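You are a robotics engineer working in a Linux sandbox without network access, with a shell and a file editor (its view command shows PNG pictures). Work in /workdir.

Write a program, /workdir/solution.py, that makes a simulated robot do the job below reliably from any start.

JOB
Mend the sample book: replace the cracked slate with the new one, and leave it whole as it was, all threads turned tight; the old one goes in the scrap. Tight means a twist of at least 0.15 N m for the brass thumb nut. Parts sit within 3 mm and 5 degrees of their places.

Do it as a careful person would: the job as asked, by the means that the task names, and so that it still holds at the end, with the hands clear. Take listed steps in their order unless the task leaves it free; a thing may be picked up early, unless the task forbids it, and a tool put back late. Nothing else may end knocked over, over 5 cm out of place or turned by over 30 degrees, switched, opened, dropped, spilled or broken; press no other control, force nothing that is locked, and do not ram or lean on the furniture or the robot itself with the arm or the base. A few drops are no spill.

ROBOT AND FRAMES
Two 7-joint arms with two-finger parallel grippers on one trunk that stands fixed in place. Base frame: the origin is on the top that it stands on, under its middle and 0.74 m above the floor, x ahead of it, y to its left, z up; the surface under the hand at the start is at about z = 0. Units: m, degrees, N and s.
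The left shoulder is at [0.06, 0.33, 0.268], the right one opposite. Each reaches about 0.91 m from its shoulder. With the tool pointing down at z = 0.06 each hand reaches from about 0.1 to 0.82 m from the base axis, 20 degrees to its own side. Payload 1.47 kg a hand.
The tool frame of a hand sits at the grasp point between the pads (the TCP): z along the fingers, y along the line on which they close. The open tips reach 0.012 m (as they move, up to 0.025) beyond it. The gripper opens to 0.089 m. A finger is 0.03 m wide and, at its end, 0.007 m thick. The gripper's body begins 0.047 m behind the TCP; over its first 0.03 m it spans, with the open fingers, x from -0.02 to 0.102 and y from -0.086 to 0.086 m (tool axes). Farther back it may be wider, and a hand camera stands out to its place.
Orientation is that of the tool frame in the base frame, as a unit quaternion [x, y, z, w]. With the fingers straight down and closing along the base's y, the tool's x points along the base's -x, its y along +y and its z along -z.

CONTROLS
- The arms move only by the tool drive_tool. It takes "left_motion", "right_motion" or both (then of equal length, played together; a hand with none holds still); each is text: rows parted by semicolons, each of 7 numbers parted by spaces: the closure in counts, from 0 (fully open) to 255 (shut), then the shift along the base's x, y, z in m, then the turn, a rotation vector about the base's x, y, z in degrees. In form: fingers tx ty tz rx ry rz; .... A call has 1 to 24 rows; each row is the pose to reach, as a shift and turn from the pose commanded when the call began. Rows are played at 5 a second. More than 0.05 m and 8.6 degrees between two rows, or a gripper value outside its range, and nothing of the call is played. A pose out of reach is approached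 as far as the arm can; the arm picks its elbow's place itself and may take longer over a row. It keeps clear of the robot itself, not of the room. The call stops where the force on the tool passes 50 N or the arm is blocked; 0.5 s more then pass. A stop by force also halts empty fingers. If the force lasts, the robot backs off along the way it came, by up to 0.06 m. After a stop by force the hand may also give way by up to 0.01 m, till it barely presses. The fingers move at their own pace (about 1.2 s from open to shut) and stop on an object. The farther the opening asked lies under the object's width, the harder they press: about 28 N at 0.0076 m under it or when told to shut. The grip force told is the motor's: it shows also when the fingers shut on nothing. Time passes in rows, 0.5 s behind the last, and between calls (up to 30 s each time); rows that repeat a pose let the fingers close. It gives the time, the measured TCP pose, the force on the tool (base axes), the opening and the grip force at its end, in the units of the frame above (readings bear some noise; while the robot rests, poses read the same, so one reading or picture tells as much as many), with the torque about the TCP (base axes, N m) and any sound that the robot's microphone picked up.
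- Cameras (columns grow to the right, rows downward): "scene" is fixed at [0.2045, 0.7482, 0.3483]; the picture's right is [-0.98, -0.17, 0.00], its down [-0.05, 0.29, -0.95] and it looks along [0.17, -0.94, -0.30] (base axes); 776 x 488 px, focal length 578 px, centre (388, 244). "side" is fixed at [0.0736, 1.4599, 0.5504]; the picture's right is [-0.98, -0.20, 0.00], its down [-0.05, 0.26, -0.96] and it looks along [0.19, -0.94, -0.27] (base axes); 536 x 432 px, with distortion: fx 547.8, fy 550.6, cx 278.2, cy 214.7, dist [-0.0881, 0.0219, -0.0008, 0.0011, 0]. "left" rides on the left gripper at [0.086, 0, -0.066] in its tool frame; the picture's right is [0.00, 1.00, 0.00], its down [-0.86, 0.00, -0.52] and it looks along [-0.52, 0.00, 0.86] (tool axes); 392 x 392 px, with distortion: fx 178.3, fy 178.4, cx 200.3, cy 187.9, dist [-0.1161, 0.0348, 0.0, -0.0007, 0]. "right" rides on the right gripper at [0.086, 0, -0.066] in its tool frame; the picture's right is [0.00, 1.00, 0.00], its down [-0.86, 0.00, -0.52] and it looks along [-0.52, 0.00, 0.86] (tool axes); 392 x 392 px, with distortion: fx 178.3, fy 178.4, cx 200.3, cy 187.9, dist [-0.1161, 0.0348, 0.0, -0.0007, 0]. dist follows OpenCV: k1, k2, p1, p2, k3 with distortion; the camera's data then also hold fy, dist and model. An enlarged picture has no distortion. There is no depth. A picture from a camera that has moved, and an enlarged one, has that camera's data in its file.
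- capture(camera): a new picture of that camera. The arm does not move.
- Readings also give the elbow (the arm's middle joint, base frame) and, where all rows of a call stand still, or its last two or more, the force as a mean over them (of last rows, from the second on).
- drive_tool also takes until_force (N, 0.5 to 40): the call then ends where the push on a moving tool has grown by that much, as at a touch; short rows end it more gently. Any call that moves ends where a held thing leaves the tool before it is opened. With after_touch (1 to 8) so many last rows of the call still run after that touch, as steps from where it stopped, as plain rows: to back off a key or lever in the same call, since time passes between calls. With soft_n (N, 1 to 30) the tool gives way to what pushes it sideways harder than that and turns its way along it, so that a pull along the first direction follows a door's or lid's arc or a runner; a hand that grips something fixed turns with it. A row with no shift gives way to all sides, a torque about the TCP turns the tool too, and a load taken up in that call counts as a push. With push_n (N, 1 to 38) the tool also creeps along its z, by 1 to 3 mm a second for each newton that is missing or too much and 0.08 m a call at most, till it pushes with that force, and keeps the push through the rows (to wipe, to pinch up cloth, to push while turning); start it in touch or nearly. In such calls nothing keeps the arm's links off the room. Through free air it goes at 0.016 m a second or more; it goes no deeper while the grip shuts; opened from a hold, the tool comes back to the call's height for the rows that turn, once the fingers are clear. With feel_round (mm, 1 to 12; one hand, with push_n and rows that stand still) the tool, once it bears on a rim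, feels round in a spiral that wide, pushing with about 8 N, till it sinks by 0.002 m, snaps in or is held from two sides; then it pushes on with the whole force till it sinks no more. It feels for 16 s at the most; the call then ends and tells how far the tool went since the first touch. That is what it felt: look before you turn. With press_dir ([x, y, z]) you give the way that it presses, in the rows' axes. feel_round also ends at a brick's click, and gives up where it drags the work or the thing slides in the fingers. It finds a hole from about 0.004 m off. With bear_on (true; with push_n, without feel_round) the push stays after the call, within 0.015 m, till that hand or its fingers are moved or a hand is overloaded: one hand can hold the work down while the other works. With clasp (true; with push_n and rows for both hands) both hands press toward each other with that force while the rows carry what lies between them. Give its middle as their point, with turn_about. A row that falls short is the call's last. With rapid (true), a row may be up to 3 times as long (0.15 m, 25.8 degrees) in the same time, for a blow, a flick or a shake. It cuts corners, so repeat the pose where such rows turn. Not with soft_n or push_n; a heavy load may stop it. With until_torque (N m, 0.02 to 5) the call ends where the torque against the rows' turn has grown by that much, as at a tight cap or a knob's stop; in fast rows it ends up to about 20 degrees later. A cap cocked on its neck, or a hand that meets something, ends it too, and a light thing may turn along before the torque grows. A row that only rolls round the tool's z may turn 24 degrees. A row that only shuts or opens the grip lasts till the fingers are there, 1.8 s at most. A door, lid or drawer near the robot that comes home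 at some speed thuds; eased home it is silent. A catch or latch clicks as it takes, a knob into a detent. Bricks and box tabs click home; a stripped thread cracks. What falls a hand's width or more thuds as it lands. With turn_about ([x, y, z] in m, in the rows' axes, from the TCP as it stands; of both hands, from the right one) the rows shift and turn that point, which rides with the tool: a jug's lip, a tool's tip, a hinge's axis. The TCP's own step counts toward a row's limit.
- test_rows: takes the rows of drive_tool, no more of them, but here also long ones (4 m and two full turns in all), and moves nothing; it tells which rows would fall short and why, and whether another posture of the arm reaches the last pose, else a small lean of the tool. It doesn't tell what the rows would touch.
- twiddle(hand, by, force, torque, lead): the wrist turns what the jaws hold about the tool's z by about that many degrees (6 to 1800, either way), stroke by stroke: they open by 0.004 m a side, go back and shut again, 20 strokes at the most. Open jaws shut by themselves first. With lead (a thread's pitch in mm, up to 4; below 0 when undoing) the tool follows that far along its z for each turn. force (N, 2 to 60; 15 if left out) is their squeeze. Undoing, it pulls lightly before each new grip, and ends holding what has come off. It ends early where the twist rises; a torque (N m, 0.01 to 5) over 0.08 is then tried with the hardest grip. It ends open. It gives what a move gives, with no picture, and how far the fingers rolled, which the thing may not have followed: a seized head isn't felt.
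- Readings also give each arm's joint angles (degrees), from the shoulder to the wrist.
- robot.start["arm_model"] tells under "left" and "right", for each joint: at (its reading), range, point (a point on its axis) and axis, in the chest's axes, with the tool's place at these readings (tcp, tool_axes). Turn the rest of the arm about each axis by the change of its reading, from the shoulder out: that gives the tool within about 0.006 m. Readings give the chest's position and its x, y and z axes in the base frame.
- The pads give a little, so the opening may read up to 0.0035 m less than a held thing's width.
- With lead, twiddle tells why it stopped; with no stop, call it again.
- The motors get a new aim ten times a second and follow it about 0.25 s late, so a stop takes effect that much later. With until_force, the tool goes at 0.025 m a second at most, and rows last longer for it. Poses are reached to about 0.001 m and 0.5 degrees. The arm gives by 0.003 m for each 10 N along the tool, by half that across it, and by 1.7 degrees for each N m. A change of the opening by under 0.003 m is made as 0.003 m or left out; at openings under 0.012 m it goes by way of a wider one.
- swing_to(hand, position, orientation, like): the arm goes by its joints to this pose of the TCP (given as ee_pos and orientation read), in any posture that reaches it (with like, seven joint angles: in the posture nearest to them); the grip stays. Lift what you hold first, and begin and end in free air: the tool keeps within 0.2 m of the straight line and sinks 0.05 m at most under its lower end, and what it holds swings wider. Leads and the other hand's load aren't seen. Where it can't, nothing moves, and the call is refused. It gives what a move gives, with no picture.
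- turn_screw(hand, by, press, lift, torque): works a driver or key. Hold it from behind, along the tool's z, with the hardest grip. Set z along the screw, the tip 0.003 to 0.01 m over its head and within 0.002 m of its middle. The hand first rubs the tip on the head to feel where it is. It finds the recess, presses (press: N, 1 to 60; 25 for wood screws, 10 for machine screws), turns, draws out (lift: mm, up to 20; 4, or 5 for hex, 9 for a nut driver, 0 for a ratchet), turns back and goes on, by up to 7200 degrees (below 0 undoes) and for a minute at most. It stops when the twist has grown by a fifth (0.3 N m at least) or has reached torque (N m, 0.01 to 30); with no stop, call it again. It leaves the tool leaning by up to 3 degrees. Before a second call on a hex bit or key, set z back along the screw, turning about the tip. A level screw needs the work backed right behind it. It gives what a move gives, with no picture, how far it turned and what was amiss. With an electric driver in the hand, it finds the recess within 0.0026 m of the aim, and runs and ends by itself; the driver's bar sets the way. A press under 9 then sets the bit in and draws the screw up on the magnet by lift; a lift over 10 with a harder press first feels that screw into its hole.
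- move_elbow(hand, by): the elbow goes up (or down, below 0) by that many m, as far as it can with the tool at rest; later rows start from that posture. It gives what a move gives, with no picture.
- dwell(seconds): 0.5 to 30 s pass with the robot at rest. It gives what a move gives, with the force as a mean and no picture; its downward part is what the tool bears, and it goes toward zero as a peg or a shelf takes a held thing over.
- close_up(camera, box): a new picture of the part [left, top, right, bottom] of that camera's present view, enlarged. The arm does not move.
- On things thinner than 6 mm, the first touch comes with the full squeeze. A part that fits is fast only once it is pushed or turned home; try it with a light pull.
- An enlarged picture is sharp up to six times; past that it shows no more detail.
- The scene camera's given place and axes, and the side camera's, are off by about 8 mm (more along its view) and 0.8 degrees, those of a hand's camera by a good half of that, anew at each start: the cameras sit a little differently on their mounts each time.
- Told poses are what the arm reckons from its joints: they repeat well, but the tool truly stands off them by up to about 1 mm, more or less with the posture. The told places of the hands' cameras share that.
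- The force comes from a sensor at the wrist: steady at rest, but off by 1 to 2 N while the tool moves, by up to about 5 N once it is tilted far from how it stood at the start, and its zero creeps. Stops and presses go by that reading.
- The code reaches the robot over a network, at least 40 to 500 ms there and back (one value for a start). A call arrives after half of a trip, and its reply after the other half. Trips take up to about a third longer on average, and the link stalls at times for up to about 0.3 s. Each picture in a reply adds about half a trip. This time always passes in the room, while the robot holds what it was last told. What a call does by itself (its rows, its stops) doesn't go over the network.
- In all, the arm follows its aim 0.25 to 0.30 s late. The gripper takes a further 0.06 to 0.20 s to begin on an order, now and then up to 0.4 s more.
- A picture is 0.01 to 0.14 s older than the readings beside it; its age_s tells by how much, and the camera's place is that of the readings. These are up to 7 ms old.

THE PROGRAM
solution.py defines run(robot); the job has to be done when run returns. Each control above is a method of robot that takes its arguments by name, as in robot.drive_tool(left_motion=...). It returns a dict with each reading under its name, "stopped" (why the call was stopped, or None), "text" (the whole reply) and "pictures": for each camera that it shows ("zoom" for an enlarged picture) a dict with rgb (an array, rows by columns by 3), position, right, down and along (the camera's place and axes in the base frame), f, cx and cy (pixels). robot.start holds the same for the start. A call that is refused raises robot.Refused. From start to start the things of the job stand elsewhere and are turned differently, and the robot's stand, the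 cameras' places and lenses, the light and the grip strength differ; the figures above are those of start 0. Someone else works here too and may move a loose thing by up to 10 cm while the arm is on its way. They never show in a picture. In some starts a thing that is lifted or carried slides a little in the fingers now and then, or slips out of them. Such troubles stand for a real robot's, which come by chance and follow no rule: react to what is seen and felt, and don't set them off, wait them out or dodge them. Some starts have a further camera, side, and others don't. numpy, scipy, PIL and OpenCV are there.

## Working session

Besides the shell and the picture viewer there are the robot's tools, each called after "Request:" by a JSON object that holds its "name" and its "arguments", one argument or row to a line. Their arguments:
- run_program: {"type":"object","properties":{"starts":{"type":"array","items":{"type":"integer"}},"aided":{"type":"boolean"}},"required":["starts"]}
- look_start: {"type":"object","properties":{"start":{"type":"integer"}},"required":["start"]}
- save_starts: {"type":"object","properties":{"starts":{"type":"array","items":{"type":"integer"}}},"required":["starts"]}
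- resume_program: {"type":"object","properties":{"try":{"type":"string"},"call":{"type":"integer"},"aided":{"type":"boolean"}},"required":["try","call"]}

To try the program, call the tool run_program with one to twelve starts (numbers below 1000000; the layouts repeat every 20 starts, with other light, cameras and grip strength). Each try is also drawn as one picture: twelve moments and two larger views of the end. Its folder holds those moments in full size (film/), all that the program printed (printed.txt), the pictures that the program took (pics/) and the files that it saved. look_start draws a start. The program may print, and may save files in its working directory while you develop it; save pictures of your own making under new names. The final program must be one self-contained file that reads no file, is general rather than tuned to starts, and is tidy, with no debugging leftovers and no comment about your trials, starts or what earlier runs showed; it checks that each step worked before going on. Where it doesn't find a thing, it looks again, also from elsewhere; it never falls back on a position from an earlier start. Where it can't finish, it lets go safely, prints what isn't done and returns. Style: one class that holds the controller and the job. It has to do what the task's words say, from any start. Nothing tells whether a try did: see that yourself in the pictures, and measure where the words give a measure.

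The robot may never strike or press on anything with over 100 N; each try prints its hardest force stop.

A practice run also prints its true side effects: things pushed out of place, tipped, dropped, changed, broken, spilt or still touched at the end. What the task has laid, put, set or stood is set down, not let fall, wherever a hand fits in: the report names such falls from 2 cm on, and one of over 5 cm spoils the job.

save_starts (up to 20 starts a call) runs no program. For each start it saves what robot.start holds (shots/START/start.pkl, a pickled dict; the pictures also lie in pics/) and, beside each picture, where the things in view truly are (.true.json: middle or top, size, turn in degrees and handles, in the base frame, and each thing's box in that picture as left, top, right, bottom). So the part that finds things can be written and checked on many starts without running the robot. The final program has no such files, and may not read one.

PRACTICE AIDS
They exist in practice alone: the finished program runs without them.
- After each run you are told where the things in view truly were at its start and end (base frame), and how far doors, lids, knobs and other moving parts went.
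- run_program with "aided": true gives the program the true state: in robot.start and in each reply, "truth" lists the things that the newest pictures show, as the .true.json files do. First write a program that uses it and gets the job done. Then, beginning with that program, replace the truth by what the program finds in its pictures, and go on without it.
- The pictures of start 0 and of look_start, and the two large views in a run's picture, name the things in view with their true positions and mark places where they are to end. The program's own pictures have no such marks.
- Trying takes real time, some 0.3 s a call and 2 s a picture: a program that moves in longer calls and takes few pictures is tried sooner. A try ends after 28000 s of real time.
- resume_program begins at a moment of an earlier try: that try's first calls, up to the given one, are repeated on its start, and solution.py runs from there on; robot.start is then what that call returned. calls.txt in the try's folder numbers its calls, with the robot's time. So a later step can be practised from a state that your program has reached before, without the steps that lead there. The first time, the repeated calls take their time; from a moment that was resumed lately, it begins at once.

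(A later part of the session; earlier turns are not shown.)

```bash
cd /workdir && sed -n 1160,1520p main.py; cat devtail.py
```

```text
        room = self.clearance(~self.free | self.taken(self.held))
        headroom = self.clearance(self.tall | self.footprint(self.top))

        def space(place):
            way = self.carry(place, np.linspace((0, 0, 0), (0.36, 0, 0), 25))[:, :2]
            return min(self.on_map(room, way[:15]).min() - 0.04, self.on_map(headroom, way).min() - 0.06, 0.04)

        places = [self.from_polar(distance, azimuth, 0.0, wrist) for wrist in (0, -20, 20, -40, 40)
                  for distance in (0.24, 0.28, 0.32) for azimuth in range(-70, 50, 5)]
        place = max(places, key=space)
        if space(place) < 0:
            raise RuntimeError('there is no room to turn the %s over' % self.held.name)
        return place

    def turn_over(self):
        """Stand the plate that is held by one end on its other end, and lay it over, pivoting between the pads."""
        length, _, depth = SIZE['plate']
        foot, lever = self.turning_place(), length / 2 + self.in_hand[0, 3]

        def held_at(lean, pitch, radius):
            """The tool pitched so, with its pads this far from the plate's foot and leaning so far beyond it."""
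            across, up = math.sin(math.radians(lean)), math.cos(math.radians(lean))
            pads = foot @ self.frame((radius * across, 0, -radius * up - depth / 2 * across))
            return pads @ self.nudge(np.radians([0, 0, 0, 0, -pitch, 0])) @ self.frame((0, 0, -PAD_MIDDLE))

        self.travel(held_at(5, 0, lever + 0.02))
        self.play([held_at(5, pitch, lever + 0.02) for pitch in (*range(5, 100, 5), 95, 95)])
        self.move(held_at(5, 95, lever - 0.01), step=0.002, until_force=4.0)
        lever = self.carry(self.aim, (0, 0, PAD_MIDDLE))[2] - 0.001
        self.play([held_at(5 + 80 * share, 95 * (1 - share ** 1.5), lever) for share in np.linspace(0, 1, 48)])
        self.move(held_at(90, 0, lever), step=0.002, until_force=8.0)
        self.in_hand, self.held.inverted = self.frame((0, 0, 0), 180) @ self.in_hand, False
        self.let_go()

    def lay_aside(self):
        """Lay the held thing on a free part of the table."""
        thing = self.held
        for _ in range(3):
            spot = self.free_spot(thing)
            if self.lay_down(spot) if self.tilt(self.in_hand) < 20 else self.tip_down(spot):
                return
            thing.pose = spot
            self.free &= ~self.footprint(thing)
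        raise RuntimeError('no free place was found for the %s' % thing.name)

    def reachable_goal(self):
        """The goal nearest in turn that the load can be brought to as it is held; None if there is none."""
        hold, now = np.linalg.inv(self.in_hand), self.aim @ self.in_hand
        goals = self.delivers(self.held, hold, self.stance, spare=-0.003) if self.tilt(self.in_hand) < 8 else []
        return min(goals, key=lambda goal: abs(self.wrap(self.yaw(goal) - self.yaw(now))), default=None)

    def scrap_plate(self):
        """Lay the held plate in the middle of the tray."""
        if self.reachable_goal() is not None:
            self.locate_past_load(self.tray, self.yaw(self.reachable_goal() @ np.linalg.inv(self.in_hand)), 0.125)
        if self.reachable_goal() is None:
            return self.lay_aside()
        if not self.lay_down(self.reachable_goal()):
            raise RuntimeError('something is in the way in the tray')

    def line_up(self, seat):
        """Hold the load just over the post; gives the tool pose that would put it at seat."""
        for _ in range(3):
            self.travel(self.at_height(seat @ np.linalg.inv(self.in_hand), CARRY_HEIGHT))
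            before = self.in_hand
            if not self.inspect_load() or self.tilt(self.in_hand) > 8 or abs(self.in_hand[0, 3]) > 0.015:
                break
            if self.gap(before, self.in_hand) < 0.003:
                return seat @ np.linalg.inv(self.in_hand)
        name = self.held.name
        self.lay_aside()
        raise RuntimeError('the %s has shifted in the fingers' % name)

    def grope(self, goal, count, torque):
        """The goal after one more step of a spiral; given the torque of what bears, only that hole takes the step."""
        angles = np.sqrt(11.0 * np.array([count, count + 1]))
        step = np.diff(0.00014 * angles * np.exp(1j * angles))[0]
        if torque is None:
            return self.shifted(goal, step.real, step.imag)
        plate = goal @ self.in_hand
        span = math.copysign(PIN_X - POST_X, -torque @ plate[:3, 1])
        swing = self.frame((0.6 * step.real, step.imag / 2, 0), math.degrees(step.imag / span))
        return plate @ swing @ np.linalg.inv(self.in_hand)

    def give_way(self, goal, push, torque):
        """The goal, moved as far as a side force has bent the arm and a little farther."""
        gain = 1 + 1.2 / np.linalg.norm(push[:2])
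        turned = goal @ self.frame((0, 0, 0), -gain * torque[2] / TWIST_STIFFNESS)
        return self.shifted(turned, *gain * push[:2] / SIDE_STIFFNESS)

    def feed(self, goal, depth):
        """Work the load down the post by this depth: give way to side forces, and peck round where it bears.

        Gives the goal as corrected, and whether the load got there.
        """
        over = POST_TOP + SIZE[self.held.shape][2] - (goal @ self.in_hand)[2, 3]
        sunk, lag, ledge, count = -0.003, np.zeros(2), np.inf, 0
        self.move(self.shifted(goal, z=over - sunk), step=0.004, rest=3)
        force, moment = self.force(), self.moment()
        while count < 45:
            push, torque, tool, peck = self.force() - force, self.moment() - moment, self.tool(), []
            bears = push[2] > 1.5
            if np.linalg.norm(push[:2]) > 1.0 + 0.4 * bears * push[2]:
                goal = self.give_way(goal, push, torque)
            elif not bears:
                lag = np.clip(lag + 0.5 * (goal - tool)[:2, 3], -0.0012, 0.0012)
            if bears:
                if tool[2, 3] < ledge - 0.0012:
                    ledge, count = tool[2, 3], 0
                goal = self.grope(goal, count, torque if sunk > SIZE['plate'][2] else None)
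                peck = [self.shifted(self.aim, z=0.0005 + 0.0004 * push[2])]
                peck += [self.at_height(self.shifted(goal, *lag), peck[0][2, 3])] * 2
                sunk -= 0.0005 * (push[2] > 4.0)
                count += 1
            elif sunk >= depth:
                return self.shifted(goal, *lag), True
            else:
                sunk = min(depth, sunk + 0.0014)
            self.play(peck + [self.shifted(goal, *lag, over - sunk)] * 4)
        return goal, False

    def slide_home(self, goal):
        """Slide the plate down post and pin, going on from where it rubs. False if it does not get to the stack."""
        for _ in range(8):
            near = self.tool()[2, 3] < goal[2, 3] + 0.005
            if self.move(self.shifted(goal, z=-0.005 if near else 0.003), step=0.001 if near else 0.003, until_force=4.0):
                if abs(self.tool()[2, 3] - goal[2, 3]) < 0.002:
                    return True
                goal = self.at_height(self.aim, goal[2, 3])
            elif near:
                break
        return False

    def thread_plate(self):
        """Put the held plate on the book's post and pin, and let go once it lies on the stack."""
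        plate = self.held
        if plate.inverted:
            by_end = abs(self.in_hand[0, 3] - END_GRIP) < 0.005
            return self.turn_over() if by_end and not self.stance else self.lay_aside()
        if self.reachable_goal() is not None and abs(self.in_hand[0, 3]) < 0.012:
            self.locate_past_load(self.top, self.yaw(self.top.pose @ np.linalg.inv(self.in_hand)), 0.09)
        if self.reachable_goal() is None or abs(self.in_hand[0, 3]) >= 0.012:
            return self.lay_aside()
        goal, on = self.feed(self.line_up(self.reachable_goal()), POST_TOP - POST_SHOULDER + 0.003)
        if not on or not self.slide_home(goal):
            raise RuntimeError('the %s does not go home' % plate.name)
        self.let_go()

    # ------------------------------------------------------------------ the nut

    def rolled(self, tool, angle):
        """A tool pose turned anticlockwise, as seen from above, and risen as the thread does."""
        return self.shifted(tool @ self.frame((0, 0, 0), -angle), z=THREAD_PITCH * angle / 360)

    def grasp_nut(self, tightening):
        """Bring the open fingers round the nut on its post; gives that pose and the turn of one stroke."""
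        grips = self.grips(self.nut)
        if not grips:
            raise RuntimeError('the nut is out of reach')
        stance = grips[0][0]
        first, last = STROKE[stance][::-1] if tightening else STROKE[stance]
        height = np.clip(self.nut.pose[2, 3], NUT_TOP, NUT_TOP + THREAD_LENGTH) + GRIP_HEIGHT['nut']
        grip = self.from_polar(*self.polar(self.nut.pose[:2, 3]), height, first)
        self.lower_open_hand(stance, grip, OPENING['nut'], self.nut)
        return grip, last - first

    def unscrew(self):
        """Turn the nut off its post, stroke by stroke, under a light pull that tells when it is free."""
        nut, pull = self.nut, 0.0012
        grip, stroke = self.grasp_nut(tightening=False)
        for _ in range(math.ceil(9 * 360 / stroke)):
            self.move(grip, turn_step=22.0, rest=3)
            unloaded = self.force()
            self.close_on(nut)
            self.move(self.shifted(self.rolled(grip, 10.0), z=pull), turn_step=10.0)
            self.move(self.shifted(self.rolled(grip, stroke), z=pull), turn_step=22.0, rest=3)
            if (self.force() - unloaded)[2] > -1.8:
                if not self.move(self.shifted(self.aim, z=0.008), step=0.001, until_force=3.0):
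                    nut.pose = self.level(self.shifted(self.tool(), z=-GRIP_HEIGHT['nut']))
                    self.take_up(nut)
                    return self.lift()
            self.set_opening(OPENING['nut'])
            grip = self.at_height(grip, self.rolled(grip, stroke)[2, 3])
        raise RuntimeError('the nut does not come off')

    def start_nut(self):
        """Put the held nut on the post and give it its first turn."""
        if self.reachable_goal() is not None:
            yaws = [self.yaw(self.top.pose) + way for way in (0, 180)]
            self.locate_past_load(self.top, max(yaws, key=lambda yaw: self.leeway(self.top.pose[:2, 3], yaw, self.stance)), 0.06)
        if self.reachable_goal() is None:
            return self.lay_aside()
        last, first = STROKE[self.stance]
        *post, height = self.reachable_goal()[:3, 3]
        yaw = self.polar(post)[1] + first + self.yaw(FINGERS_DOWN @ self.in_hand)
        goal = self.line_up(self.frame((*post, height + THREAD_LENGTH), yaw))
        goal, on = self.feed(goal, 0.003)
        if not on:
            raise RuntimeError('the nut does not go on the post')
        pressed = self.at_height(goal, min(self.aim[2, 3], self.tool()[2, 3]) - 0.002)
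        self.move(pressed, step=0.001)
        self.move(self.rolled(pressed, last - first), turn_step=12.0, until_torque=SNUG_TORQUE)
        self.let_go()

    def tighten(self):
        """Turn the nut down, stroke by stroke, till it twice withstands the tightening torque."""
        grip, stroke = self.grasp_nut(tightening=True)
        for _ in range(math.ceil(9 * 360 / -stroke)):
            self.move(grip, turn_step=22.0)
            self.close_on(self.nut)
            end = self.shifted(self.rolled(grip, stroke), z=-0.0002)
            tight = (self.move(end, turn_step=12.0, until_torque=SNUG_TORQUE)
                     and all(self.move(end, turn_step=2.0, until_torque=TIGHT_TORQUE) for _ in range(2)))
            self.set_opening(OPENING['nut'])
            if tight:
                self.nut.pose = self.at_height(self.nut.pose, NUT_TOP)
                return self.rise()
            grip = self.at_height(grip, max(self.rolled(grip, stroke)[2, 3], NUT_TOP + GRIP_HEIGHT['nut']))
        self.rise()
        raise RuntimeError('the nut does not come tight')

    # ------------------------------------------------------------------ the job

    def on_post(self):
        seat = self.goals(self.nut)[0]
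        return self.gap(self.nut.pose, seat, axes=2) < 0.005 and self.tilt(self.nut.pose) < 15

    def within_tray(self, thing):
        corners = self.carry(np.linalg.inv(self.tray.pose) @ thing.pose, self.vertices(thing.shape))
        return bool(np.all(abs(corners[:, :2]) < np.array(SIZE['tray'][:2]) / 2) and np.all(corners[:, 2] < 0))

    def is_aside(self, thing):
        """Whether a thing lies flat on the table, with room round it and well away from the book."""
        body = self.carry(thing.pose, self.vertices(thing.shape))
        by_book = self.footprint(thing) & self.footprint(self.top, BOOK_BERTH + 0.005)
        return (body[:, 2].max() < SIZE[thing.shape][2] + 0.006 and self.room(body, thing).min() > 0.012
                and not by_book.any() and not self.within_tray(thing))

    def is_scrapped(self, plate):
        if self.within_tray(plate):
            self.search(self.tray)
        return self.within_tray(plate)

    def is_in_book(self, plate):
        """Whether a plate lies in its place on the stack; if so, it counts as the book's top from now on."""
        seat = self.goals(plate)[0]
        if plate.inverted or self.gap(plate.pose, seat) > 0.004 or np.linalg.norm(self.turn(plate.pose, seat)) > 3:
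            return False
        self.things = self.others(self.top)
        plate.pose, self.top = self.level(plate.pose, seat[2, 3]), plate
        return True

    def recover(self):
        """After a mishap, get the hand clear, with its load if it still has one."""
        if self.strained and self.aim[2, 3] > POST_TOP + 0.03:
            inward = self.shoulder + (0.35, 0.0) - self.aim[:2, 3]
            self.move(self.shifted(self.aim, *0.04 * inward / np.linalg.norm(inward)))
        if self.held is not None:
            return self.lift()
        if self.closure == 255:
            self.set_opening(min(max(self.width() + 0.014, OPENING['nut']), FULL_OPENING))
        self.rise()

    def attempt(self, step, tries=4):
        """Repeat a step until it reports success."""
        troubled = False
        for _ in range(tries):
            try:
                if troubled:
                    self.recover()
                troubled = False
                if step() is not False:
                    return
            except (RuntimeError, self.robot.Refused) as trouble:
                print('Trying again:', trouble)
                troubled = True
        raise RuntimeError('a step failed %d times' % tries)

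    def bring(self, thing, arrived, put):
        """Move a thing with put until a picture shows that it has arrived; at length, dare to reach a little farther."""
        rounds = itertools.count()

        def step():
            self.daring = min(0.02, 0.004 * max(0, next(rounds) - 7))
            if self.held is None:
                self.locate(thing)
                if arrived(thing):
                    return True
                self.pick(thing)
            if self.held is not None:
                self.lay_aside() if self.strained else put()
            return False

        self.attempt(step, tries=20)

    def open_book(self):
        """Take off the nut and the plates down to the cracked slate; gives the plates laid aside."""
        def nut_is_off(nut):
            if self.on_post() or nut.pose[2, 3] < NUT_TOP - 0.01:
                return self.is_aside(nut)
            self.search(self.top)
            return False

        self.nut.pose = self.goals(self.nut)[0]
        self.bring(self.nut, nut_is_off, self.lay_aside)
        lifted = []
        while self.top.pose[2, 3] > BACK_SIZE[2] + SIZE['plate'][2] / 2:
            plate = self.top
            self.attempt(lambda: self.locate(plate))
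            if np.linalg.norm((plate.colour - SLATE)[:2]) < 0.15:
                plate.name, plate.colour, self.cracked_slate = 'cracked slate', self.new_slate.colour, plate
                return lifted
            self.bring(plate, self.is_aside, self.lay_aside)
            lifted.append(plate)
        raise RuntimeError('there is no slate in the book')

    def fasten(self):
        """Screw the nut on. False if it came tight before it was down on the cover."""
        self.bring(self.nut, lambda nut: self.on_post(), self.start_nut)
        self.tighten()
        self.locate(self.nut)
        if self.on_post() and self.nut.pose[2, 3] < NUT_TOP + THREAD_LENGTH / 2:
            return True
        self.bring(self.nut, self.is_aside, self.lay_aside)
        return False

    def mend(self):
        self.attempt(self.make_ready)
        self.attempt(self.survey, tries=2)
        self.attempt(self.calibrate)
        lifted = self.open_book()
        self.to_do.pop(0)
        self.bring(self.cracked_slate, self.is_scrapped, self.scrap_plate)
        self.to_do.pop(0)
        self.bring(self.new_slate, self.is_in_book, self.thread_plate)
        self.to_do.pop(0)
        for plate in reversed(lifted):
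            self.bring(plate, self.is_in_book, self.thread_plate)
        self.to_do.pop(0)
        self.attempt(self.fasten)
        self.to_do.pop(0)

    def withdraw(self):
        """Lay down what the hand holds, and lift it clear."""
        self.recover()
        if self.held is not None:
            self.lay_aside()
        self.rise(HOVER_HEIGHT + 0.06)

    def run(self):
        for stage in (self.mend, lambda: self.attempt(self.withdraw)):
            try:
                stage()
            except Exception as trouble:
                print('Stopped:', trouble)
        print('Not done: ' + '; '.join(self.to_do) if self.to_do else 'The book is mended.')


def run(robot):
    BookMender(robot).run()


import pickle, traceback, sys, zlib, base64
class Dev(BookMender):
    NAMES={'cover':'sample book cover','new slate':'new slate','scrap tray':'scrap tray','thumb nut':'brass thumb nut','cracked slate':'cracked slate'}
    OWN=('f','g','n','k','T','robot','reading')
    def __init__(s,robot,state=None):
        s.f=open('log.txt','w'); s.g=open('states.txt','w'); s.n=0; s.k=0; s.T={}
        if state:
            s.robot=robot; s.n,d=pickle.loads(zlib.decompress(base64.b64decode(state))); s.daring=0.0; s.__dict__.update(d)
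            [setattr(t,'inverted',getattr(t,'inverted',False)) for t in s.things]
            s.reading=robot.start if 'right_ee_pos' in robot.start else d['last']
        else: super().__init__(robot)
        s.keep(robot.start)
    def dump(s):
        d={k:v for k,v in s.__dict__.items() if k not in s.OWN}
        d['lens']={**s.lens,'rgb':np.zeros_like(s.lens['rgb'])}
        d['last']={k:v for k,v in s.reading.items() if k not in('pictures','truth','text')}
        print(s.n,base64.b64encode(zlib.compress(pickle.dumps((s.n,d)),6)).decode(),file=s.g,flush=True)
    def keep(s,r):
        for t in r.get('truth',[]): s.T[t['name']]=t
    def log(s,*a): print(*a,file=s.f,flush=True)
    def P(s,p):
        if p is None: return None
        return '(%.1f %.1f %.1f y%.2f t%.2f,%.2f)'%(*(p[:3,3]*1000),s.yaw(p),math.degrees(p[2,0]),math.degrees(p[2,1]))
    def call(s,control,**a):
        if control in('capture','close_up'): s.dump()
        s.n+=1
        try: r=super().call(control,**a)
        except Exception as e:
            s.log(s.n,control,'REFUSED',e); raise
        s.keep(r); h='right'
        fr=sys._getframe(1); st=[]
        while fr and len(st)<2:
            n=fr.f_code.co_name
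            if n not in('play','move','call','wrapped','look'): st.append(n)
            fr=fr.f_back
        if control in('capture','close_up'): s.log(s.n,'PIC','<'.join(st))
        elif 'right_ee_pos' in r:
            ex={k:(v[:160] if isinstance(v,str) else v) for k,v in r.items() if not k.startswith(('left_','right_','chest','truth','text','pictures','time_s','right joints','left joints')) and v is not None}
            s.log(s.n,'%.0fs'%r['time_s'],'<'.join(st),s.P(s.tool()),'F',s.force().round(1).tolist(),'M',r[h+'_moment'],'w%.1f'%(1000*s.width()),'q',[round(x) for x in r[h+'_joint angles']],ex or '')
        return r
    def fit(s,view,thing,guess,**k):
        p=super().fit(view,thing,guess,**k); s.k+=1
        t=s.T.get(s.NAMES.get(thing.name,'oak sample'))
        s.log('   fit',s.k,thing.name,s.P(p),'guess',s.P(guess),('truth %s %s %s'%(t['centre'],t['yaw'],t['tilt'])) if t else '')
        im=np.uint8(view.rgb[...,::-1]*(0.6+0.4*s.clear_for(view,thing)[...,None])).copy(); q=guess if p is None else p
        for x in s.project(view,s.carry(q,s.edges(view,thing.shape,q)[0])): cv2.circle(im,tuple(int(round(np.clip(y,-99,999)*16)) for y in x),10,(0,0,255) if p is None else (0,255,0),-1,cv2.LINE_AA,4)
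        if s.k<200: cv2.imwrite('fit%03d.jpg'%s.k,im,[cv2.IMWRITE_JPEG_QUALITY,80])
        return p
    def calibrate(s):
        ok=super().calibrate(); e=s.mount_error; s.log('   mount',ok,(e[:3,3]*1000).round(1),Rotation.from_matrix(e[:3,:3]).as_rotvec(degrees=True).round(2),s.P(s.top.pose)); return ok
    def inspect_load(s):
        ok=super().inspect_load(); s.log('   in hand',ok,s.P(FINGERS_DOWN@s.in_hand)); return ok
    def feed(s,goal,a):
        s.dump(); s.log('   FEED',s.P(goal),a); n=s.n; r=super().feed(goal,a); s.log('   FED',s.P(r[0]),r[1],s.n-n,'calls'); return r
    def recover(s):
        s.dump(); s.log('   RECOVER',sys.exc_info()[1]); return super().recover()
    def note(s,thing,pose,*a):
        r=super().note(thing,pose,*a); s.log('   NOTE',thing.name,s.P(thing.pose),'moved %.1f'%(r*1e3),s.tr(thing)); return r
    def drop(s,where,spread,p):
        if not CHAOS or s.held is None: return
        D=s.__dict__.setdefault('drops',{}); key=(s.held.name,where)
        rng=np.random.default_rng([CHAOS,s.n])
        if D.get(key,0)>=p: return
        D[key]=D.get(key,0)+1
        off=rng.uniform(-spread,spread,2); g=s.shifted(s.aim@s.frame((0,0,0),rng.uniform(-15,15)),*off)
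        if s.reaches(g,s.stance): s.move(g)
        s.dump(); s.log('   DROP',s.held.name,where,(off*1e3).round()); print('DROP',s.held.name,where,s.n)
        s.closure=int(255*(1-OPENING[s.held.shape]/FULL_OPENING)); s.play([s.aim]*3)
    def line_up(s,seat):
        r=super().line_up(seat); s.drop('post',0.02 if s.held is s.nut else 0.045,1+(s.held is s.nut)); return r
    def lift(s):
        book=s.gap(s.aim,s.top.pose,axes=2)<0.07; super().lift()
        if book: s.drop('lift',0.03,1)
    def attempt(s,step,tries=4): return super().attempt(step,tries)
    def clear_grip(s,thing):
        r=super().clear_grip(thing); s.log('   GRIP',thing.name,r and (r[0],s.P(np.linalg.inv(thing.pose)@r[1]@FINGERS_DOWN),r[2])); return r
    def tr(s,thing):
        t=s.T.get(s.NAMES.get(thing.name,'oak sample'))
        return ('truth %s %s %s'%(t['centre'],t['yaw'],t['tilt'])) if t else ''
    def silhouette_pose(s,views,thing,place):
        r=super().silhouette_pose(views,thing,place)
        s.log('   SILHOUETTE',thing.name,s.P(None if r is None else r@s.frame((0,0,-SIZE[thing.shape][2]/2))),None if r is None else round(s.tilt(r)),s.tr(thing))
        ims=[]
        for v in views:
            im=np.uint8(v.rgb[...,::-1]).copy()
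            if r is not None:
                p=s.project(v,s.carry(r,s.vertices(thing.shape))); n=len(p)//2
                for a in range(n):
                    for i,j,c in((a,(a+1)%n,(0,255,0)),(a,a+n,(0,0,255))): cv2.line(im,tuple(np.int32(p[i]*16)),tuple(np.int32(p[j]*16)),c,1,cv2.LINE_AA,4)
            ims.append(cv2.resize(im,(392,392)))
        cv2.imwrite('sil%03d.jpg'%s.n,np.hstack(ims)); return r
    def refine(s,*a):
        r=super().refine(*a); s.log('   REFINED',s.P(r[0]@s.frame((0,0,-.005))),round(s.tilt(r[0])),'inverted',r[1]); return r
    def turning_place(s):
        s.dump(); r=super().turning_place(); s.log('   TURNING',s.P(r)); return r
    def drag_free(s,thing):
        s.dump(); s.log('   DRAG',thing.name,s.P(thing.pose)); return super().drag_free(thing)
    def free_spot(s,thing):
        p=super().free_spot(thing); im=np.dstack([s.free*255,(~s.tall)*255,(~s.taken(thing))*255]).astype(np.uint8)
        s.log('   SPOT',thing.name,s.P(p))
        i=((p[:2,3]-(MAP_X[0],MAP_Y[0]))/CELL).astype(int); cv2.circle(im,(int(i[1]),int(i[0])),3,(0,0,255),-1); cv2.imwrite('map%03d.png'%s.n,im[::-1,::-1]); return p
    def mend(s):
        try: super().mend()
        except RuntimeError: raise
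        except Exception: traceback.print_exc(file=sys.stdout); raise
    def lay_down(s,lying):
        if CHAOS and s.held is s.cracked_slate and s.gap(lying,s.tray.pose,axes=2)<0.03:
            s.carry_over(lying); s.drop('tray',0.05,2)
        return super().lay_down(lying)
_print=print; _last=[None]
def print(*a,**k):
    if 'file' not in k:
        a=tuple(str(x).replace('Trying again:','T:').replace('the fingers met something on the way to','met') for x in a)
        if a==_last[0] or (CHAOS and len(a)==2 and 'left the fingers' in a[1] and _last[0] and _last[0][0]=='DROP'): _last[0]=a; return
        _last[0]=a
    _print(*a,**k)
STATE=None; CHAOS=0
def run(robot):
    d=Dev(robot,STATE)
    try: experiment(d) if STATE else d.run()
    except Exception: traceback.print_exc(file=sys.stdout)
    print('calls',d.n,'time',d.reading['time_s'])
```

```bash
cd /workdir && cp main.py solution.py && ls runs | tail -8 && cat ev.sh lg.sh && ./ev.sh 037_start48 800 1250 150 | head -80
```

```text
035_start58
036_start49
037_start43
037_start46
037_start48
037_start50
037_start51
037_start52
#!/bin/bash
# ev.sh run from to : events only
awk -v a=$2 -v b=$3 '/^[0-9]/{n=$1} n>=a && n<=b && /^   [A-Z]/{print n,$0}' runs/$1/log.txt | sed -E 's/, /,/g; s/  +/ /g; s/\.00//g' | cut -c1-${4:-150}
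#!/bin/bash
# lg.sh run from to
awk -v a=$2 -v b=$3 '/^[0-9]/{n=$1} n>=a && n<=b' runs/$1/log.txt | sed -E 's/ q \[[^]]*\]//; s/ guess \([^)]*\)//; s/, /,/g' | cut -c1-${4:-190}
807 NOTE thumb nut (407.6 10.0 14.0 y-112.18 t-0,0) moved 3.1 truth [0.408,0.01,07] -152.0 180
807 GRIP thumb nut (0,'(-0.0 0.0 13.5 y157.18 t0,0)',0.044)
807 GRIP thumb nut (0,'(-0.0 0.0 13.5 y157.18 t0,0)',0.044)
816 NOTE cover (344.2 -161.9 66.0 y-43.95 t-0,0) moved 0.3 truth [0.344,-0.162,0.061] -44.0 0
820 DROP thumb nut post [ 7. 16.]
821 RECOVER None
828 NOTE thumb nut (310.2 -102.7 75.3 y-0 t-0,0) moved 2.1 truth [0.311,-0.102,0.073] -103.0 180
828 GRIP thumb nut None
829 NOTE cover (344.3 -162.2 66.0 y-43.84 t-0,0) moved 0.3 truth [0.344,-0.162,0.061] -44.0 0
829 GRIP thumb nut None
829 DRAG thumb nut (310.2 -102.7 75.3 y-0 t-0,0)
839 NOTE thumb nut (370.5 -87.9 14.0 y0 t0,0) moved 33.2 truth [0.37,-0.088,07] 75.0 180
841 NOTE thumb nut (370.6 -87.7 14.0 y0 t0,0) moved 0.3 truth [0.37,-0.088,07] 75.0 180
841 GRIP thumb nut (0,'(0.0 0.0 13.5 y45 t0,0)',0.044)
841 GRIP thumb nut (0,'(0.0 0.0 13.5 y45 t0,0)',0.044)
849 NOTE cover (343.9 -162.5 66.0 y-44.22 t-0,0) moved 0.5 truth [0.344,-0.162,0.061] -44.0 0
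852 FEED (300.9 -120.9 104.5 y116 t0,0) 03
858 FED (301.2 -120.5 104.5 y116 t0,0) True 6 calls
865 NOTE thumb nut (302.0 -120.1 77.3 y-0 t-0,0) moved 1.0 truth [0.302,-0.12,0.073] -9.0 180
957 RECOVER None
959 NOTE thumb nut (302.0 -120.4 76.5 y-0 t-0,0) moved 0.4 truth [0.302,-0.12,0.073] -56.0 180
1051 RECOVER None
1053 NOTE thumb nut (302.1 -120.5 76.4 y-0 t-0,0) moved 0.1 truth [0.302,-0.12,0.073] -116.0 180
1145 RECOVER None
1147 NOTE thumb nut (302.0 -120.8 76.5 y-0 t-0,0) moved 0.3 truth [0.302,-0.12,0.073] -179.0 180
1239 RECOVER None
```

Request:
{"name": "run_program", "arguments": {
  "starts": [1003,1005,1009]
}}

```text
start 1003: the program ran to its end; ended at 797 s after 408 calls; force stops 0; side effects: none; picture: runs/038_start1003/film.png
truly, at the start (base frame, m): sample book back middle [0.285, -0.27, 0.039], turned -111.0 degrees; cork sample middle [0.285, -0.27, 0.021], turned -111.0 degrees; brick sample middle [0.285, -0.27, 0.031], turned -111.0 degrees; new slate middle [0.313, -0.499, 0.005], turned 2.0 degrees; oak sample middle [0.285, -0.27, 0.051], turned -111.0 degrees; sample book cover middle [0.285, -0.27, 0.061], turned -111.0 degrees; brass thumb nut middle [0.306, -0.214, 0.073], turned -111.0 degrees; cracked slate middle [0.285, -0.27, 0.041], turned -111.0 degrees; scrap top [0.368, 0.113, 0.004], turned -109.0 degrees; sample book leaflet middle [0.608, -0.083, 0.133], turned -99.0 degrees; scrap tray middle [0.368, 0.113, 0.013], turned -109.0 degrees
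truly, at the end (base frame, m): sample book back middle [0.284, -0.271, 0.039], turned -111.0 degrees; cork sample middle [0.284, -0.271, 0.021], turned -111.0 degrees; brick sample middle [0.284, -0.271, 0.031], turned -111.0 degrees; new slate middle [0.284, -0.271, 0.041], turned -111.0 degrees; oak sample middle [0.284, -0.272, 0.051], turned -111.0 degrees; sample book cover middle [0.284, -0.271, 0.061], turned -111.0 degrees; brass thumb nut middle [0.305, -0.215, 0.073], turned -42.0 degrees; cracked slate middle [0.369, 0.113, 0.009], turned -110.0 degrees; scrap top [0.368, 0.113, 0.004], turned -109.0 degrees; sample book leaflet middle [0.608, -0.083, 0.133], turned -99.0 degrees; scrap tray middle [0.368, 0.113, 0.013], turned -109.0 degrees
Trying again: the sample left the fingers
The book is mended.

start 1005: the program ran to its end; ended at 825 s after 425 calls; force stops 0; side effects: none; picture: runs/038_start1005/film.png
truly, at the start (base frame, m): sample book back middle [0.273, -0.233, 0.039], turned -139.0 degrees; cork sample middle [0.273, -0.233, 0.021], turned -139.0 degrees; brick sample middle [0.273, -0.233, 0.031], turned -139.0 degrees; new slate middle [0.209, -0.483, 0.005], turned 45.0 degrees; oak sample middle [0.273, -0.233, 0.051], turned -139.0 degrees; sample book cover middle [0.273, -0.233, 0.061], turned -139.0 degrees; brass thumb nut middle [0.318, -0.194, 0.073], turned -139.0 degrees; cracked slate middle [0.273, -0.233, 0.041], turned -139.0 degrees; scrap top [0.177, 0.068, 0.004], turned -99.0 degrees; sample book leaflet middle [0.553, -0.317, 0.133], turned -96.0 degrees
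truly, at the end (base frame, m): sample book back middle [0.272, -0.233, 0.039], turned -139.0 degrees; cork sample middle [0.272, -0.233, 0.021], turned -139.0 degrees; brick sample middle [0.273, -0.233, 0.031], turned -138.0 degrees; new slate middle [0.273, -0.233, 0.041], turned -139.0 degrees; oak sample middle [0.273, -0.233, 0.051], turned -139.0 degrees; sample book cover middle [0.273, -0.233, 0.061], turned -139.0 degrees; brass thumb nut middle [0.317, -0.194, 0.073], turned -56.0 degrees; cracked slate middle [0.165, 0.071, 0.009], turned -99.0 degrees; scrap top [0.175, 0.068, 0.004], turned -100.0 degrees; sample book leaflet middle [0.553, -0.317, 0.133], turned -96.0 degrees; scrap tray middle [0.175, 0.068, 0.013], turned -100.0 degrees
Trying again: the sample left the fingers
Trying again: the sample left the fingers
Trying again: the cracked slate left the fingers
Trying again: the fingers met something on the way to the new slate
The book is mended.

start 1009: the program ran to its end; ended at 96 s after 26 calls; force stops 0; side effects: none; picture: runs/038_start1009/film.png
truly, at the start (base frame, m): sample book back middle [0.171, -0.083, 0.039], turned -103.0 degrees; cork sample middle [0.171, -0.083, 0.021], turned -103.0 degrees; brick sample middle [0.171, -0.083, 0.031], turned -103.0 degrees; new slate middle [0.361, -0.035, 0.005], turned 179.0 degrees; oak sample middle [0.171, -0.083, 0.051], turned -103.0 degrees; sample book cover middle [0.171, -0.083, 0.061], turned -103.0 degrees; brass thumb nut middle [0.184, -0.024, 0.073], turned -103.0 degrees; cracked slate middle [0.171, -0.083, 0.041], turned -103.0 degrees; scrap top [0.222, 0.202, 0.004], turned -75.0 degrees; sample book leaflet middle [0.599, -0.127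, 0.133], turned -88.0 degrees; scrap tray middle [0.222, 0.202, 0.013], turned -75.0 degrees
truly, at the end (base frame, m): sample book back middle [0.171, -0.083, 0.039], turned -103.0 degrees; cork sample middle [0.171, -0.083, 0.021], turned -103.0 degrees; brick sample middle [0.171, -0.083, 0.031], turned -103.0 degrees; new slate middle [0.361, -0.035, 0.005], turned 179.0 degrees; oak sample middle [0.171, -0.083, 0.051], turned -103.0 degrees; sample book cover middle [0.171, -0.083, 0.061], turned -103.0 degrees; brass thumb nut middle [0.184, -0.024, 0.073], turned -103.0 degrees; cracked slate middle [0.171, -0.083, 0.041], turned -103.0 degrees; scrap top [0.222, 0.202, 0.004], turned -75.0 degrees
Trying again: the cover is nowhere to be seen
Trying again: the cover is nowhere to be seen
Stopped: a step failed 2 times
Not done: the book is not opened; the cracked slate is not in the scrap; the new slate is not in the book; the book is not closed; the nut is not tight
```

```bash
cd /workdir && ls runs/038_start1009 runs/038_start1009/pics && cat runs/038_start1009/calls.txt | cut -c1-140 && cat off.py
```

```text
runs/038_start1009:
calls.txt
film
film.png
pics
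printed.txt
solution.py

runs/038_start1009/pics:
000_left.json
000_left.png
000_right.json
000_right.png
000_scene.json
000_scene.png
000_side.json
000_side.png
005_right.json
005_right.png
008_right.json
008_right.png
011_right.json
011_right.png
014_right.json
014_right.png
017_right.json
017_right.png
020_right.json
020_right.png
023_right.json
023_right.png
026_right.json
026_right.png
029_right.json
029_right.png
032_right.json
032_right.png
035_right.json
035_right.png
038_right.json
038_right.png
1 2.7 s drive_tool
2 6.5 s swing_to
3 11.0 s swing_to
4 11.3 s capture
5 17.9 s drive_tool
6 18.2 s capture
7 26.4 s drive_tool
8 26.8 s capture
9 33.1 s drive_tool
10 33.4 s capture
11 40.8 s drive_tool
12 41.1 s capture
13 49.7 s drive_tool
14 50.0 s capture
15 56.6 s drive_tool
16 57.0 s capture
17 63.5 s drive_tool
18 63.9 s capture
19 72.0 s drive_tool
20 72.3 s capture
21 79.0 s drive_tool
22 79.3 s capture
23 86.6 s drive_tool
24 87.0 s capture
25 95.2 s drive_tool
26 95.5 s capture
import sys,pickle,json,glob,time,zlib,base64,numpy as np,cv2,types
import main,cam
from main import *
np.set_printoptions(precision=4,suppress=True,linewidth=200)
def raw(run,n):
    line=[l for l in open(f'runs/{run}/states.txt') if int(l.split()[0])<=n][-1]
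    return pickle.loads(zlib.decompress(base64.b64decode(line.split()[1])))[1]
def load(run,n):
    d=raw(run,n)
    m=BookMender.__new__(BookMender); m.awkward=[]; m.daring=0.0; m.__dict__.update(d); m.reading=dict(d['last']); return m
def old(run,n):
    d=raw(run,n); S=int(run.split('start')[1])%20
    m=BookMender(types.SimpleNamespace(start=pickle.load(open(f'shots/{S}/start.pkl','rb'))))
    m.reading=dict(d['last']); m.stance=0
    for k in('mount_error','bracket','table_colour'):
        v=d[k]; setattr(m,k,v['right'] if isinstance(v,dict) else v)
    m.free,m.tall=d['free'],d['tall']
    m.top.pose=d['cover'].pose; m.tray.pose=d['tray'].pose; m.new_slate.pose=d['new_slate'].pose; m.nut.pose=d['nut'].pose
    m.d=d
    return m
def view(m,base,width=None):
    p=cam.load(base); b=m.bracket
    T=m.told_pose(p)@np.linalg.inv(b)
    m.reading['right_ee_pos']=T[:3,3]; m.reading['right_orientation']=Rotation.from_matrix(T[:3,:3]).as_quat()
    if width: m.reading['right_grip_width']=width
    return m.read_picture(p)
def draw(m,v,thing,pose,k=2):
    im=cv2.resize(np.uint8(v.rgb[...,::-1]*(0.6+0.4*m.clear_for(v,thing)[...,None])),None,fx=k,fy=k,interpolation=cv2.INTER_CUBIC)
    if pose is not None:
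        mk_=m.trace(v,thing,pose,0.002)
        for p in mk_.seen: cv2.circle(im,tuple(int(round((x*k+.5*(k-1))*16)) for x in p),20,(0,255,0),-1,cv2.LINE_AA,4)
        for p in m.project(v,m.carry(pose,m.edges(v,thing.shape,pose)[0])): cv2.circle(im,tuple(int(round((x*k+.5*(k-1))*16)) for x in p),10,(0,0,255),-1,cv2.LINE_AA,4)
    return im
def show(m,p): return None if p is None else (np.round(p[:3,3]*1000,1).tolist(),round(m.yaw(p),2),round(m.tilt(p),2))
def pic(run,call):
    calls=[int(l.split()[0]) for l in open(f'runs/{run}/calls.txt') if l.split()[-1]=='close_up']
    zs=sorted(glob.glob(f'runs/{run}/pics/*_zoom.png'),key=lambda p:int(p.split('/')[-1].split('_')[0]))
    return zs[calls.index(call)][:-4]
def at(run,call):
    m=load(run,call-1)
    for t in m.things+[m.top]:
        if not hasattr(t,'inverted'): t.inverted=False
    return m,view(m,pic(run,call))
def wire(m,v,shape,pose,k=1,col=(0,255,0)):
    im=np.uint8(v.rgb[...,::-1]).copy()
    if pose is not None:
        p=m.project(v,m.carry(pose,m.vertices(shape))); n=len(p)//2
        for a in range(n):
            for i,j,c in((a,(a+1)%n,col),(a,a+n,(0,0,255))): cv2.line(im,tuple(np.int32(p[i]*16)),tuple(np.int32(p[j]*16)),c,1,cv2.LINE_AA,4)
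    return im
```

```bash
cd /workdir && ./lg.sh 037_start48 858 895 200
```

```text
858 1565s feed<feed (301.1 -120.9 106.5 y115.99 t0.27,-0.44) F [-0.8,-0.6,0.3] M [0.1,-0.13,0.0] w28.1 {'stops so far': '1,the hardest at 50 N'}
   FED (301.2 -120.5 104.5 y116.00 t0.00,0.00) True 6 calls
859 1566s start_nut<step (301.1 -120.5 104.2 y115.99 t0.27,-0.44) F [-1.0,0.4,0.0] M [0.08,-0.12,0.0] w28.1 {'stops so far': '1,the hardest at 50 N'}
860 1570s start_nut<step (301.0 -120.5 103.2 y-34.19 t0.44,-0.13) F [-0.5,-0.5,0.2] M [0.07,-0.07,0.0] w28.1 {'stops so far': '1,the hardest at 50 N'}
861 1571s set_opening<let_go (301.0 -120.7 103.8 y-34.19 t0.44,-0.13) F [-0.8,-0.4,0.4] M [0.07,-0.14,0.0] w43.9 {'stops so far': '1,the hardest at 50 N'}
862 1572s let_go<start_nut (301.0 -120.9 128.6 y-34.19 t0.44,-0.13) F [-0.7,-0.4,0.1] M [0.06,-0.11,-0.01] w43.9 {'stops so far': '1,the hardest at 50 N'}
863 1573s rise<let_go (300.8 -121.1 140.7 y-34.08 t0.40,-0.24) F [-0.8,-0.5,0.4] M [0.07,-0.11,0.0] w43.9 {'stops so far': '1,the hardest at 50 N'}
864 1577s travel<locate (300.9 -121.2 140.3 y44.92 t0.18,-0.42) F [-0.8,-0.5,0.7] M [0.07,-0.12,0.0] w43.9 {'stops so far': '1,the hardest at 50 N'}
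865 PIC confirm<locate
   fit 370 thumb nut None truth [0.302,-0.12,0.073] -9.0 180
   fit 371 thumb nut (302.0 -120.1 77.3 y-0.00 t0.00,0.00) truth [0.302,-0.12,0.073] -9.0 180
   NOTE thumb nut (302.0 -120.1 77.3 y-0.00 t-0.00,0.00) moved 1.0 truth [0.302,-0.12,0.073] -9.0 180
866 1581s travel<lower_open_hand (301.9 -120.3 140.6 y115.89 t0.39,-0.24) F [-0.6,-0.6,0.8] M [0.08,-0.08,-0.01] w43.9 {'stops so far': '1,the hardest at 50 N'}
867 1582s lower_open_hand<grasp_nut (301.3 -120.3 119.1 y115.83 t0.39,-0.24) F [-0.8,-0.4,0.6] M [0.06,-0.13,-0.01] w43.9 {'stops so far': '1,the hardest at 50 N'}
868 1584s lower_open_hand<grasp_nut (301.6 -120.1 93.7 y115.83 t0.39,-0.24) F [-0.8,-0.4,0.4] M [0.04,-0.12,-0.01] w43.9 {'stops so far': '1,the hardest at 50 N'}
869 1584s tighten<fasten (301.6 -120.1 93.9 y115.83 t0.39,-0.24) F [-0.8,-0.4,0.5] M [0.06,-0.1,-0.01] w43.9 {'stops so far': '1,the hardest at 50 N'}
870 1586s set_opening<close_on (301.5 -120.1 94.0 y115.83 t0.39,-0.24) F [-0.9,-0.5,0.7] M [0.07,-0.09,-0.01] w29.5 {'stops so far': '1,the hardest at 50 N'}
871 1589s tighten<fasten (301.5 -120.3 93.9 y-34.19 t0.19,-0.18) F [-0.6,-0.2,0.6] M [0.06,-0.07,-0.01] w29.5 {'stops so far': '1,the hardest at 50 N'}
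872 1591s set_opening<tighten (301.5 -120.4 93.8 y-34.08 t0.19,-0.18) F [-0.5,-0.4,0.7] M [0.07,-0.1,-0.01] w43.6 {'stops so far': '1,the hardest at 50 N'}
873 1593s tighten<fasten (301.8 -120.6 94.0 y115.89 t0.39,-0.24) F [-0.7,-0.4,0.6] M [0.06,-0.11,-0.01] w43.6 {'stops so far': '1,the hardest at 50 N'}
874 1594s set_opening<close_on (301.8 -120.6 94.1 y115.83 t0.39,-0.24) F [-0.9,-0.5,0.8] M [0.09,-0.09,0.0] w29.9 {'stops so far': '1,the hardest at 50 N'}
875 1597s tighten<fasten (301.3 -120.1 94.0 y-33.97 t0.30,-0.21) F [-1.7,-0.6,0.8] M [0.12,-0.14,-0.01] w29.9 {'stops so far': '1,the hardest at 50 N'}
876 1599s set_opening<tighten (301.3 -120.1 94.0 y-34.08 t0.30,-0.21) F [-1.3,-0.7,0.6] M [0.11,-0.18,-0.01] w43.9 {'stops so far': '1,the hardest at 50 N'}
877 1601s tighten<fasten (301.6 -120.1 94.0 y116.15 t0.39,-0.24) F [-0.6,-0.4,0.9] M [0.05,-0.09,-0.01] w43.9 {'stops so far': '1,the hardest at 50 N'}
878 1602s set_opening<close_on (301.5 -120.1 93.9 y115.89 t0.39,-0.24) F [-0.7,-0.3,0.9] M [0.06,-0.06,-0.01] w27.7 {'stops so far': '1,the hardest at 50 N'}
879 1606s tighten<fasten (301.6 -120.1 93.8 y-33.97 t0.33,-0.10) F [-0.7,-0.3,0.7] M [0.07,-0.06,-0.01] w27.7 {'stops so far': '1,the hardest at 50 N'}
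880 1607s set_opening<tighten (301.7 -120.2 93.7 y-33.97 t0.33,-0.10) F [-0.5,-0.4,0.6] M [0.05,-0.08,-0.01] w43.9 {'stops so far': '1,the hardest at 50 N'}
881 1609s tighten<fasten (301.6 -120.8 93.6 y116.15 t0.35,-0.08) F [-0.1,-0.3,0.5] M [0.03,-0.02,-0.01] w43.9 {'stops so far': '1,the hardest at 50 N'}
882 1610s set_opening<close_on (301.7 -120.3 94.1 y115.99 t0.29,-0.18) F [-0.9,-0.5,0.4] M [0.04,-0.07,-0.01] w29.5 {'stops so far': '1,the hardest at 50 N'}
883 1614s tighten<fasten (301.6 -120.0 94.1 y-34.30 t0.08,-0.14) F [-2.4,-0.1,0.7] M [0.11,-0.1,0.0] w29.5 {'stops so far': '1,the hardest at 50 N'}
884 1615s set_opening<tighten (301.6 -119.9 94.0 y-34.19 t0.08,-0.14) F [-1.1,-0.5,0.7] M [0.08,-0.1,-0.01] w43.9 {'stops so far': '1,the hardest at 50 N'}
885 1617s tighten<fasten (302.3 -120.4 93.6 y115.99 t0.36,-0.50) F [-0.5,-0.7,0.9] M [0.09,-0.08,-0.01] w43.9 {'stops so far': '1,the hardest at 50 N'}
886 1619s set_opening<close_on (301.7 -119.8 94.0 y115.83 t0.07,-0.32) F [-0.8,-0.8,1.1] M [0.09,-0.08,-0.01] w29.5 {'stops so far': '1,the hardest at 50 N'}
887 1622s tighten<fasten (301.6 -119.6 93.9 y-34.08 t0.30,-0.21) F [-0.6,-0.3,0.7] M [0.08,-0.06,-0.01] w29.5 {'stops so far': '1,the hardest at 50 N'}
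888 1623s set_opening<tighten (301.6 -119.8 93.9 y-34.08 t0.30,-0.21) F [-0.5,-0.4,0.8] M [0.05,-0.06,-0.01] w43.9 {'stops so far': '1,the hardest at 50 N'}
889 1625s tighten<fasten (301.5 -120.5 93.7 y115.89 t0.64,-0.27) F [-0.4,-0.2,0.7] M [0.01,-0.06,-0.01] w43.9 {'stops so far': '1,the hardest at 50 N'}
890 1627s set_opening<close_on (301.5 -120.0 93.8 y115.83 t0.35,-0.09) F [-0.8,-0.3,0.7] M [0.02,-0.11,-0.01] w27.7 {'stops so far': '1,the hardest at 50 N'}
891 1630s tighten<fasten (301.6 -120.1 93.7 y-34.30 t0.19,-0.18) F [-0.8,-0.9,0.3] M [0.11,-0.06,-0.01] w27.7 {'stops so far': '1,the hardest at 50 N'}
892 1631s set_opening<tighten (301.6 -120.1 93.7 y-34.19 t0.19,-0.18) F [-0.8,-0.8,0.3] M [0.12,-0.11,-0.01] w43.9 {'stops so far': '1,the hardest at 50 N'}
893 1633s tighten<fasten (301.5 -120.9 93.8 y116.24 t0.39,-0.24) F [-0.4,-1.0,0.8] M [0.13,-0.07,-0.01] w43.9 {'stops so far': '1,the hardest at 50 N'}
894 1635s set_opening<close_on (301.5 -120.7 93.8 y115.99 t0.39,-0.24) F [-0.6,-0.4,1.1] M [0.06,-0.07,-0.01] w29.5 {'stops so far': '1,the hardest at 50 N'}
895 1638s tighten<fasten (301.8 -119.9 93.7 y-34.08 t0.15,-0.29) F [-0.7,0.3,0.9] M [0.04,-0.02,-0.01] w29.5 {'stops so far': '1,the hardest at 50 N'}
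```

```bash
cd /workdir && python3 -c "
import cv2,numpy as np
ims=[cv2.imread('runs/038_start1009/pics/%03d_right.png'%n) for n in (5,8,11,14,17,20)]
cv2.imwrite('v/a.png',np.vstack([np.hstack(ims[:3]),np.hstack(ims[3:])]))"; for r in runs/*; do if ! grep -q DROP $r/printed.txt 2>/dev/null; then grep -h "left the fingers" $r/printed.txt 2>/dev/null; fi; done | sed 's/.*the \(.*\) left the fingers/\1/' | sort | uniq -c
```

```text
      4 cover
      9 cracked slate
     10 new slate
      8 sample
      3 thumb nut
```

View /workdir/v/a.png

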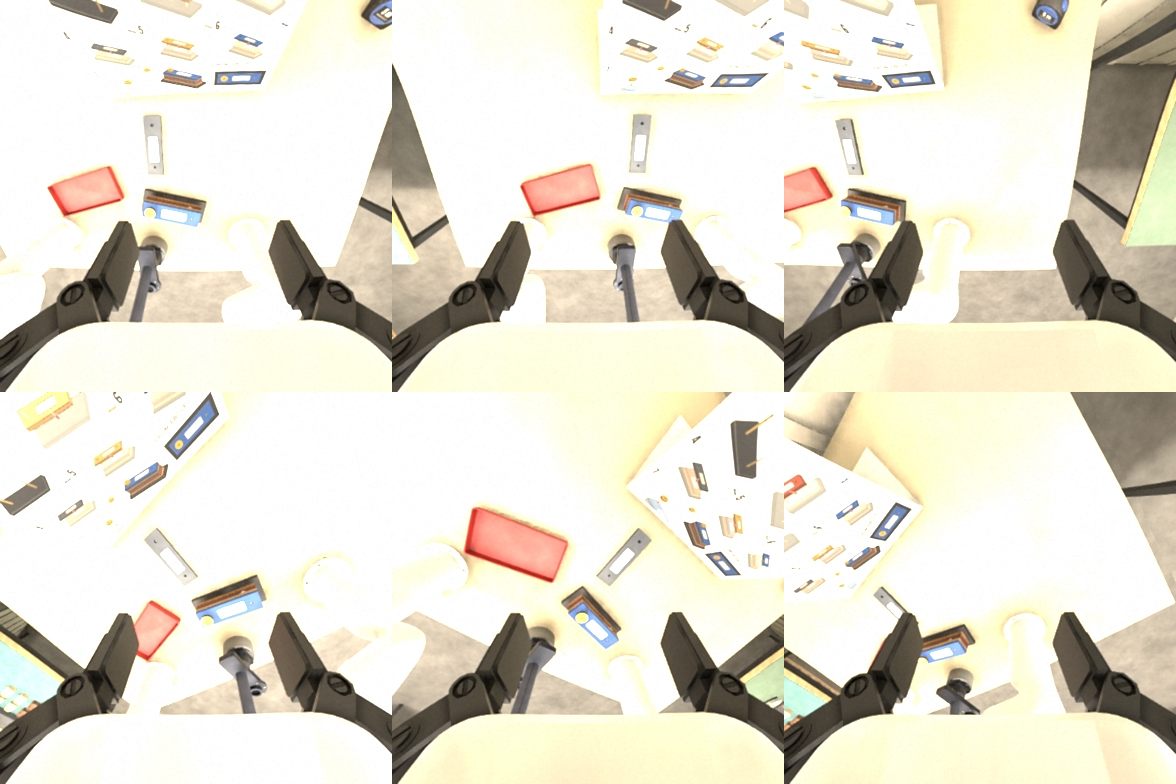

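Request:
{"name": "save_starts", "arguments": {
  "starts": [2000,2001,2002,2003,2004,2005,2006,2007,2008,2009,2010,2011,2012,2013,2014,2015,2016,2017,2018,1009]
}}

```text
shots/2000: start.pkl, pics/000_scene.true.json, pics/000_right.true.json, pics/000_left.true.json, pics/000_side.true.json
shots/2001: start.pkl, pics/000_scene.true.json, pics/000_right.true.json, pics/000_left.true.json, pics/000_side.true.json
shots/2002: start.pkl, pics/000_scene.true.json, pics/000_right.true.json, pics/000_left.true.json, pics/000_side.true.json
shots/2003: start.pkl, pics/000_scene.true.json, pics/000_right.true.json, pics/000_left.true.json, pics/000_side.true.json
shots/2004: start.pkl, pics/000_scene.true.json, pics/000_right.true.json, pics/000_left.true.json, pics/000_side.true.json
shots/2005: start.pkl, pics/000_scene.true.json, pics/000_right.true.json, pics/000_left.true.json, pics/000_side.true.json
shots/2006: start.pkl, pics/000_scene.true.json, pics/000_right.true.json, pics/000_left.true.json, pics/000_side.true.json
shots/2007: start.pkl, pics/000_scene.true.json, pics/000_right.true.json, pics/000_left.true.json, pics/000_side.true.json
shots/2008: start.pkl, pics/000_scene.true.json, pics/000_right.true.json, pics/000_left.true.json, pics/000_side.true.json
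shots/2009: start.pkl, pics/000_scene.true.json, pics/000_right.true.json, pics/000_left.true.json, pics/000_side.true.json
shots/2010: start.pkl, pics/000_scene.true.json, pics/000_right.true.json, pics/000_left.true.json, pics/000_side.true.json
shots/2011: start.pkl, pics/000_scene.true.json, pics/000_right.true.json, pics/000_left.true.json, pics/000_side.true.json
shots/2012: start.pkl, pics/000_scene.true.json, pics/000_right.true.json, pics/000_left.true.json, pics/000_side.true.json
shots/2013: start.pkl, pics/000_scene.true.json, pics/000_right.true.json, pics/000_left.true.json, pics/000_side.true.json
shots/2014: start.pkl, pics/000_scene.true.json, pics/000_right.true.json, pics/000_left.true.json, pics/000_side.true.json
shots/2015: start.pkl, pics/000_scene.true.json, pics/000_right.true.json, pics/000_left.true.json, pics/000_side.true.json
shots/2016: start.pkl, pics/000_scene.true.json, pics/000_right.true.json, pics/000_left.true.json, pics/000_side.true.json
shots/2017: start.pkl, pics/000_scene.true.json, pics/000_right.true.json, pics/000_left.true.json, pics/000_side.true.json
shots/2018: start.pkl, pics/000_scene.true.json, pics/000_right.true.json, pics/000_left.true.json, pics/000_side.true.json
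shots/1009: start.pkl, pics/000_scene.true.json, pics/000_right.true.json, pics/000_left.true.json, pics/000_side.true.json
```

```bash
cd /workdir; ls shots | wc -l; ls shots | tr '\n' ' '; ls *.py | tr '\n' ' '
```

```text
40
0 1 10 1009 11 12 13 14 15 16 17 18 19 2 2000 2001 2002 2003 2004 2005 2006 2007 2008 2009 2010 2011 2012 2013 2014 2015 2016 2017 2018 3 4 5 6 7 8 9 cam.py devtail.py e.py ed.py kin.py lib0.py main.py main_v1.py main_v2.py main_v3.py main_v4.py main_v5.py main_v6.py main_v7.py mont.py off.py solution.py t1.py t2.py t3.py t4.py t5.py t6.py t7.py t8.py t9.py tools_ls.py x1.py 
```

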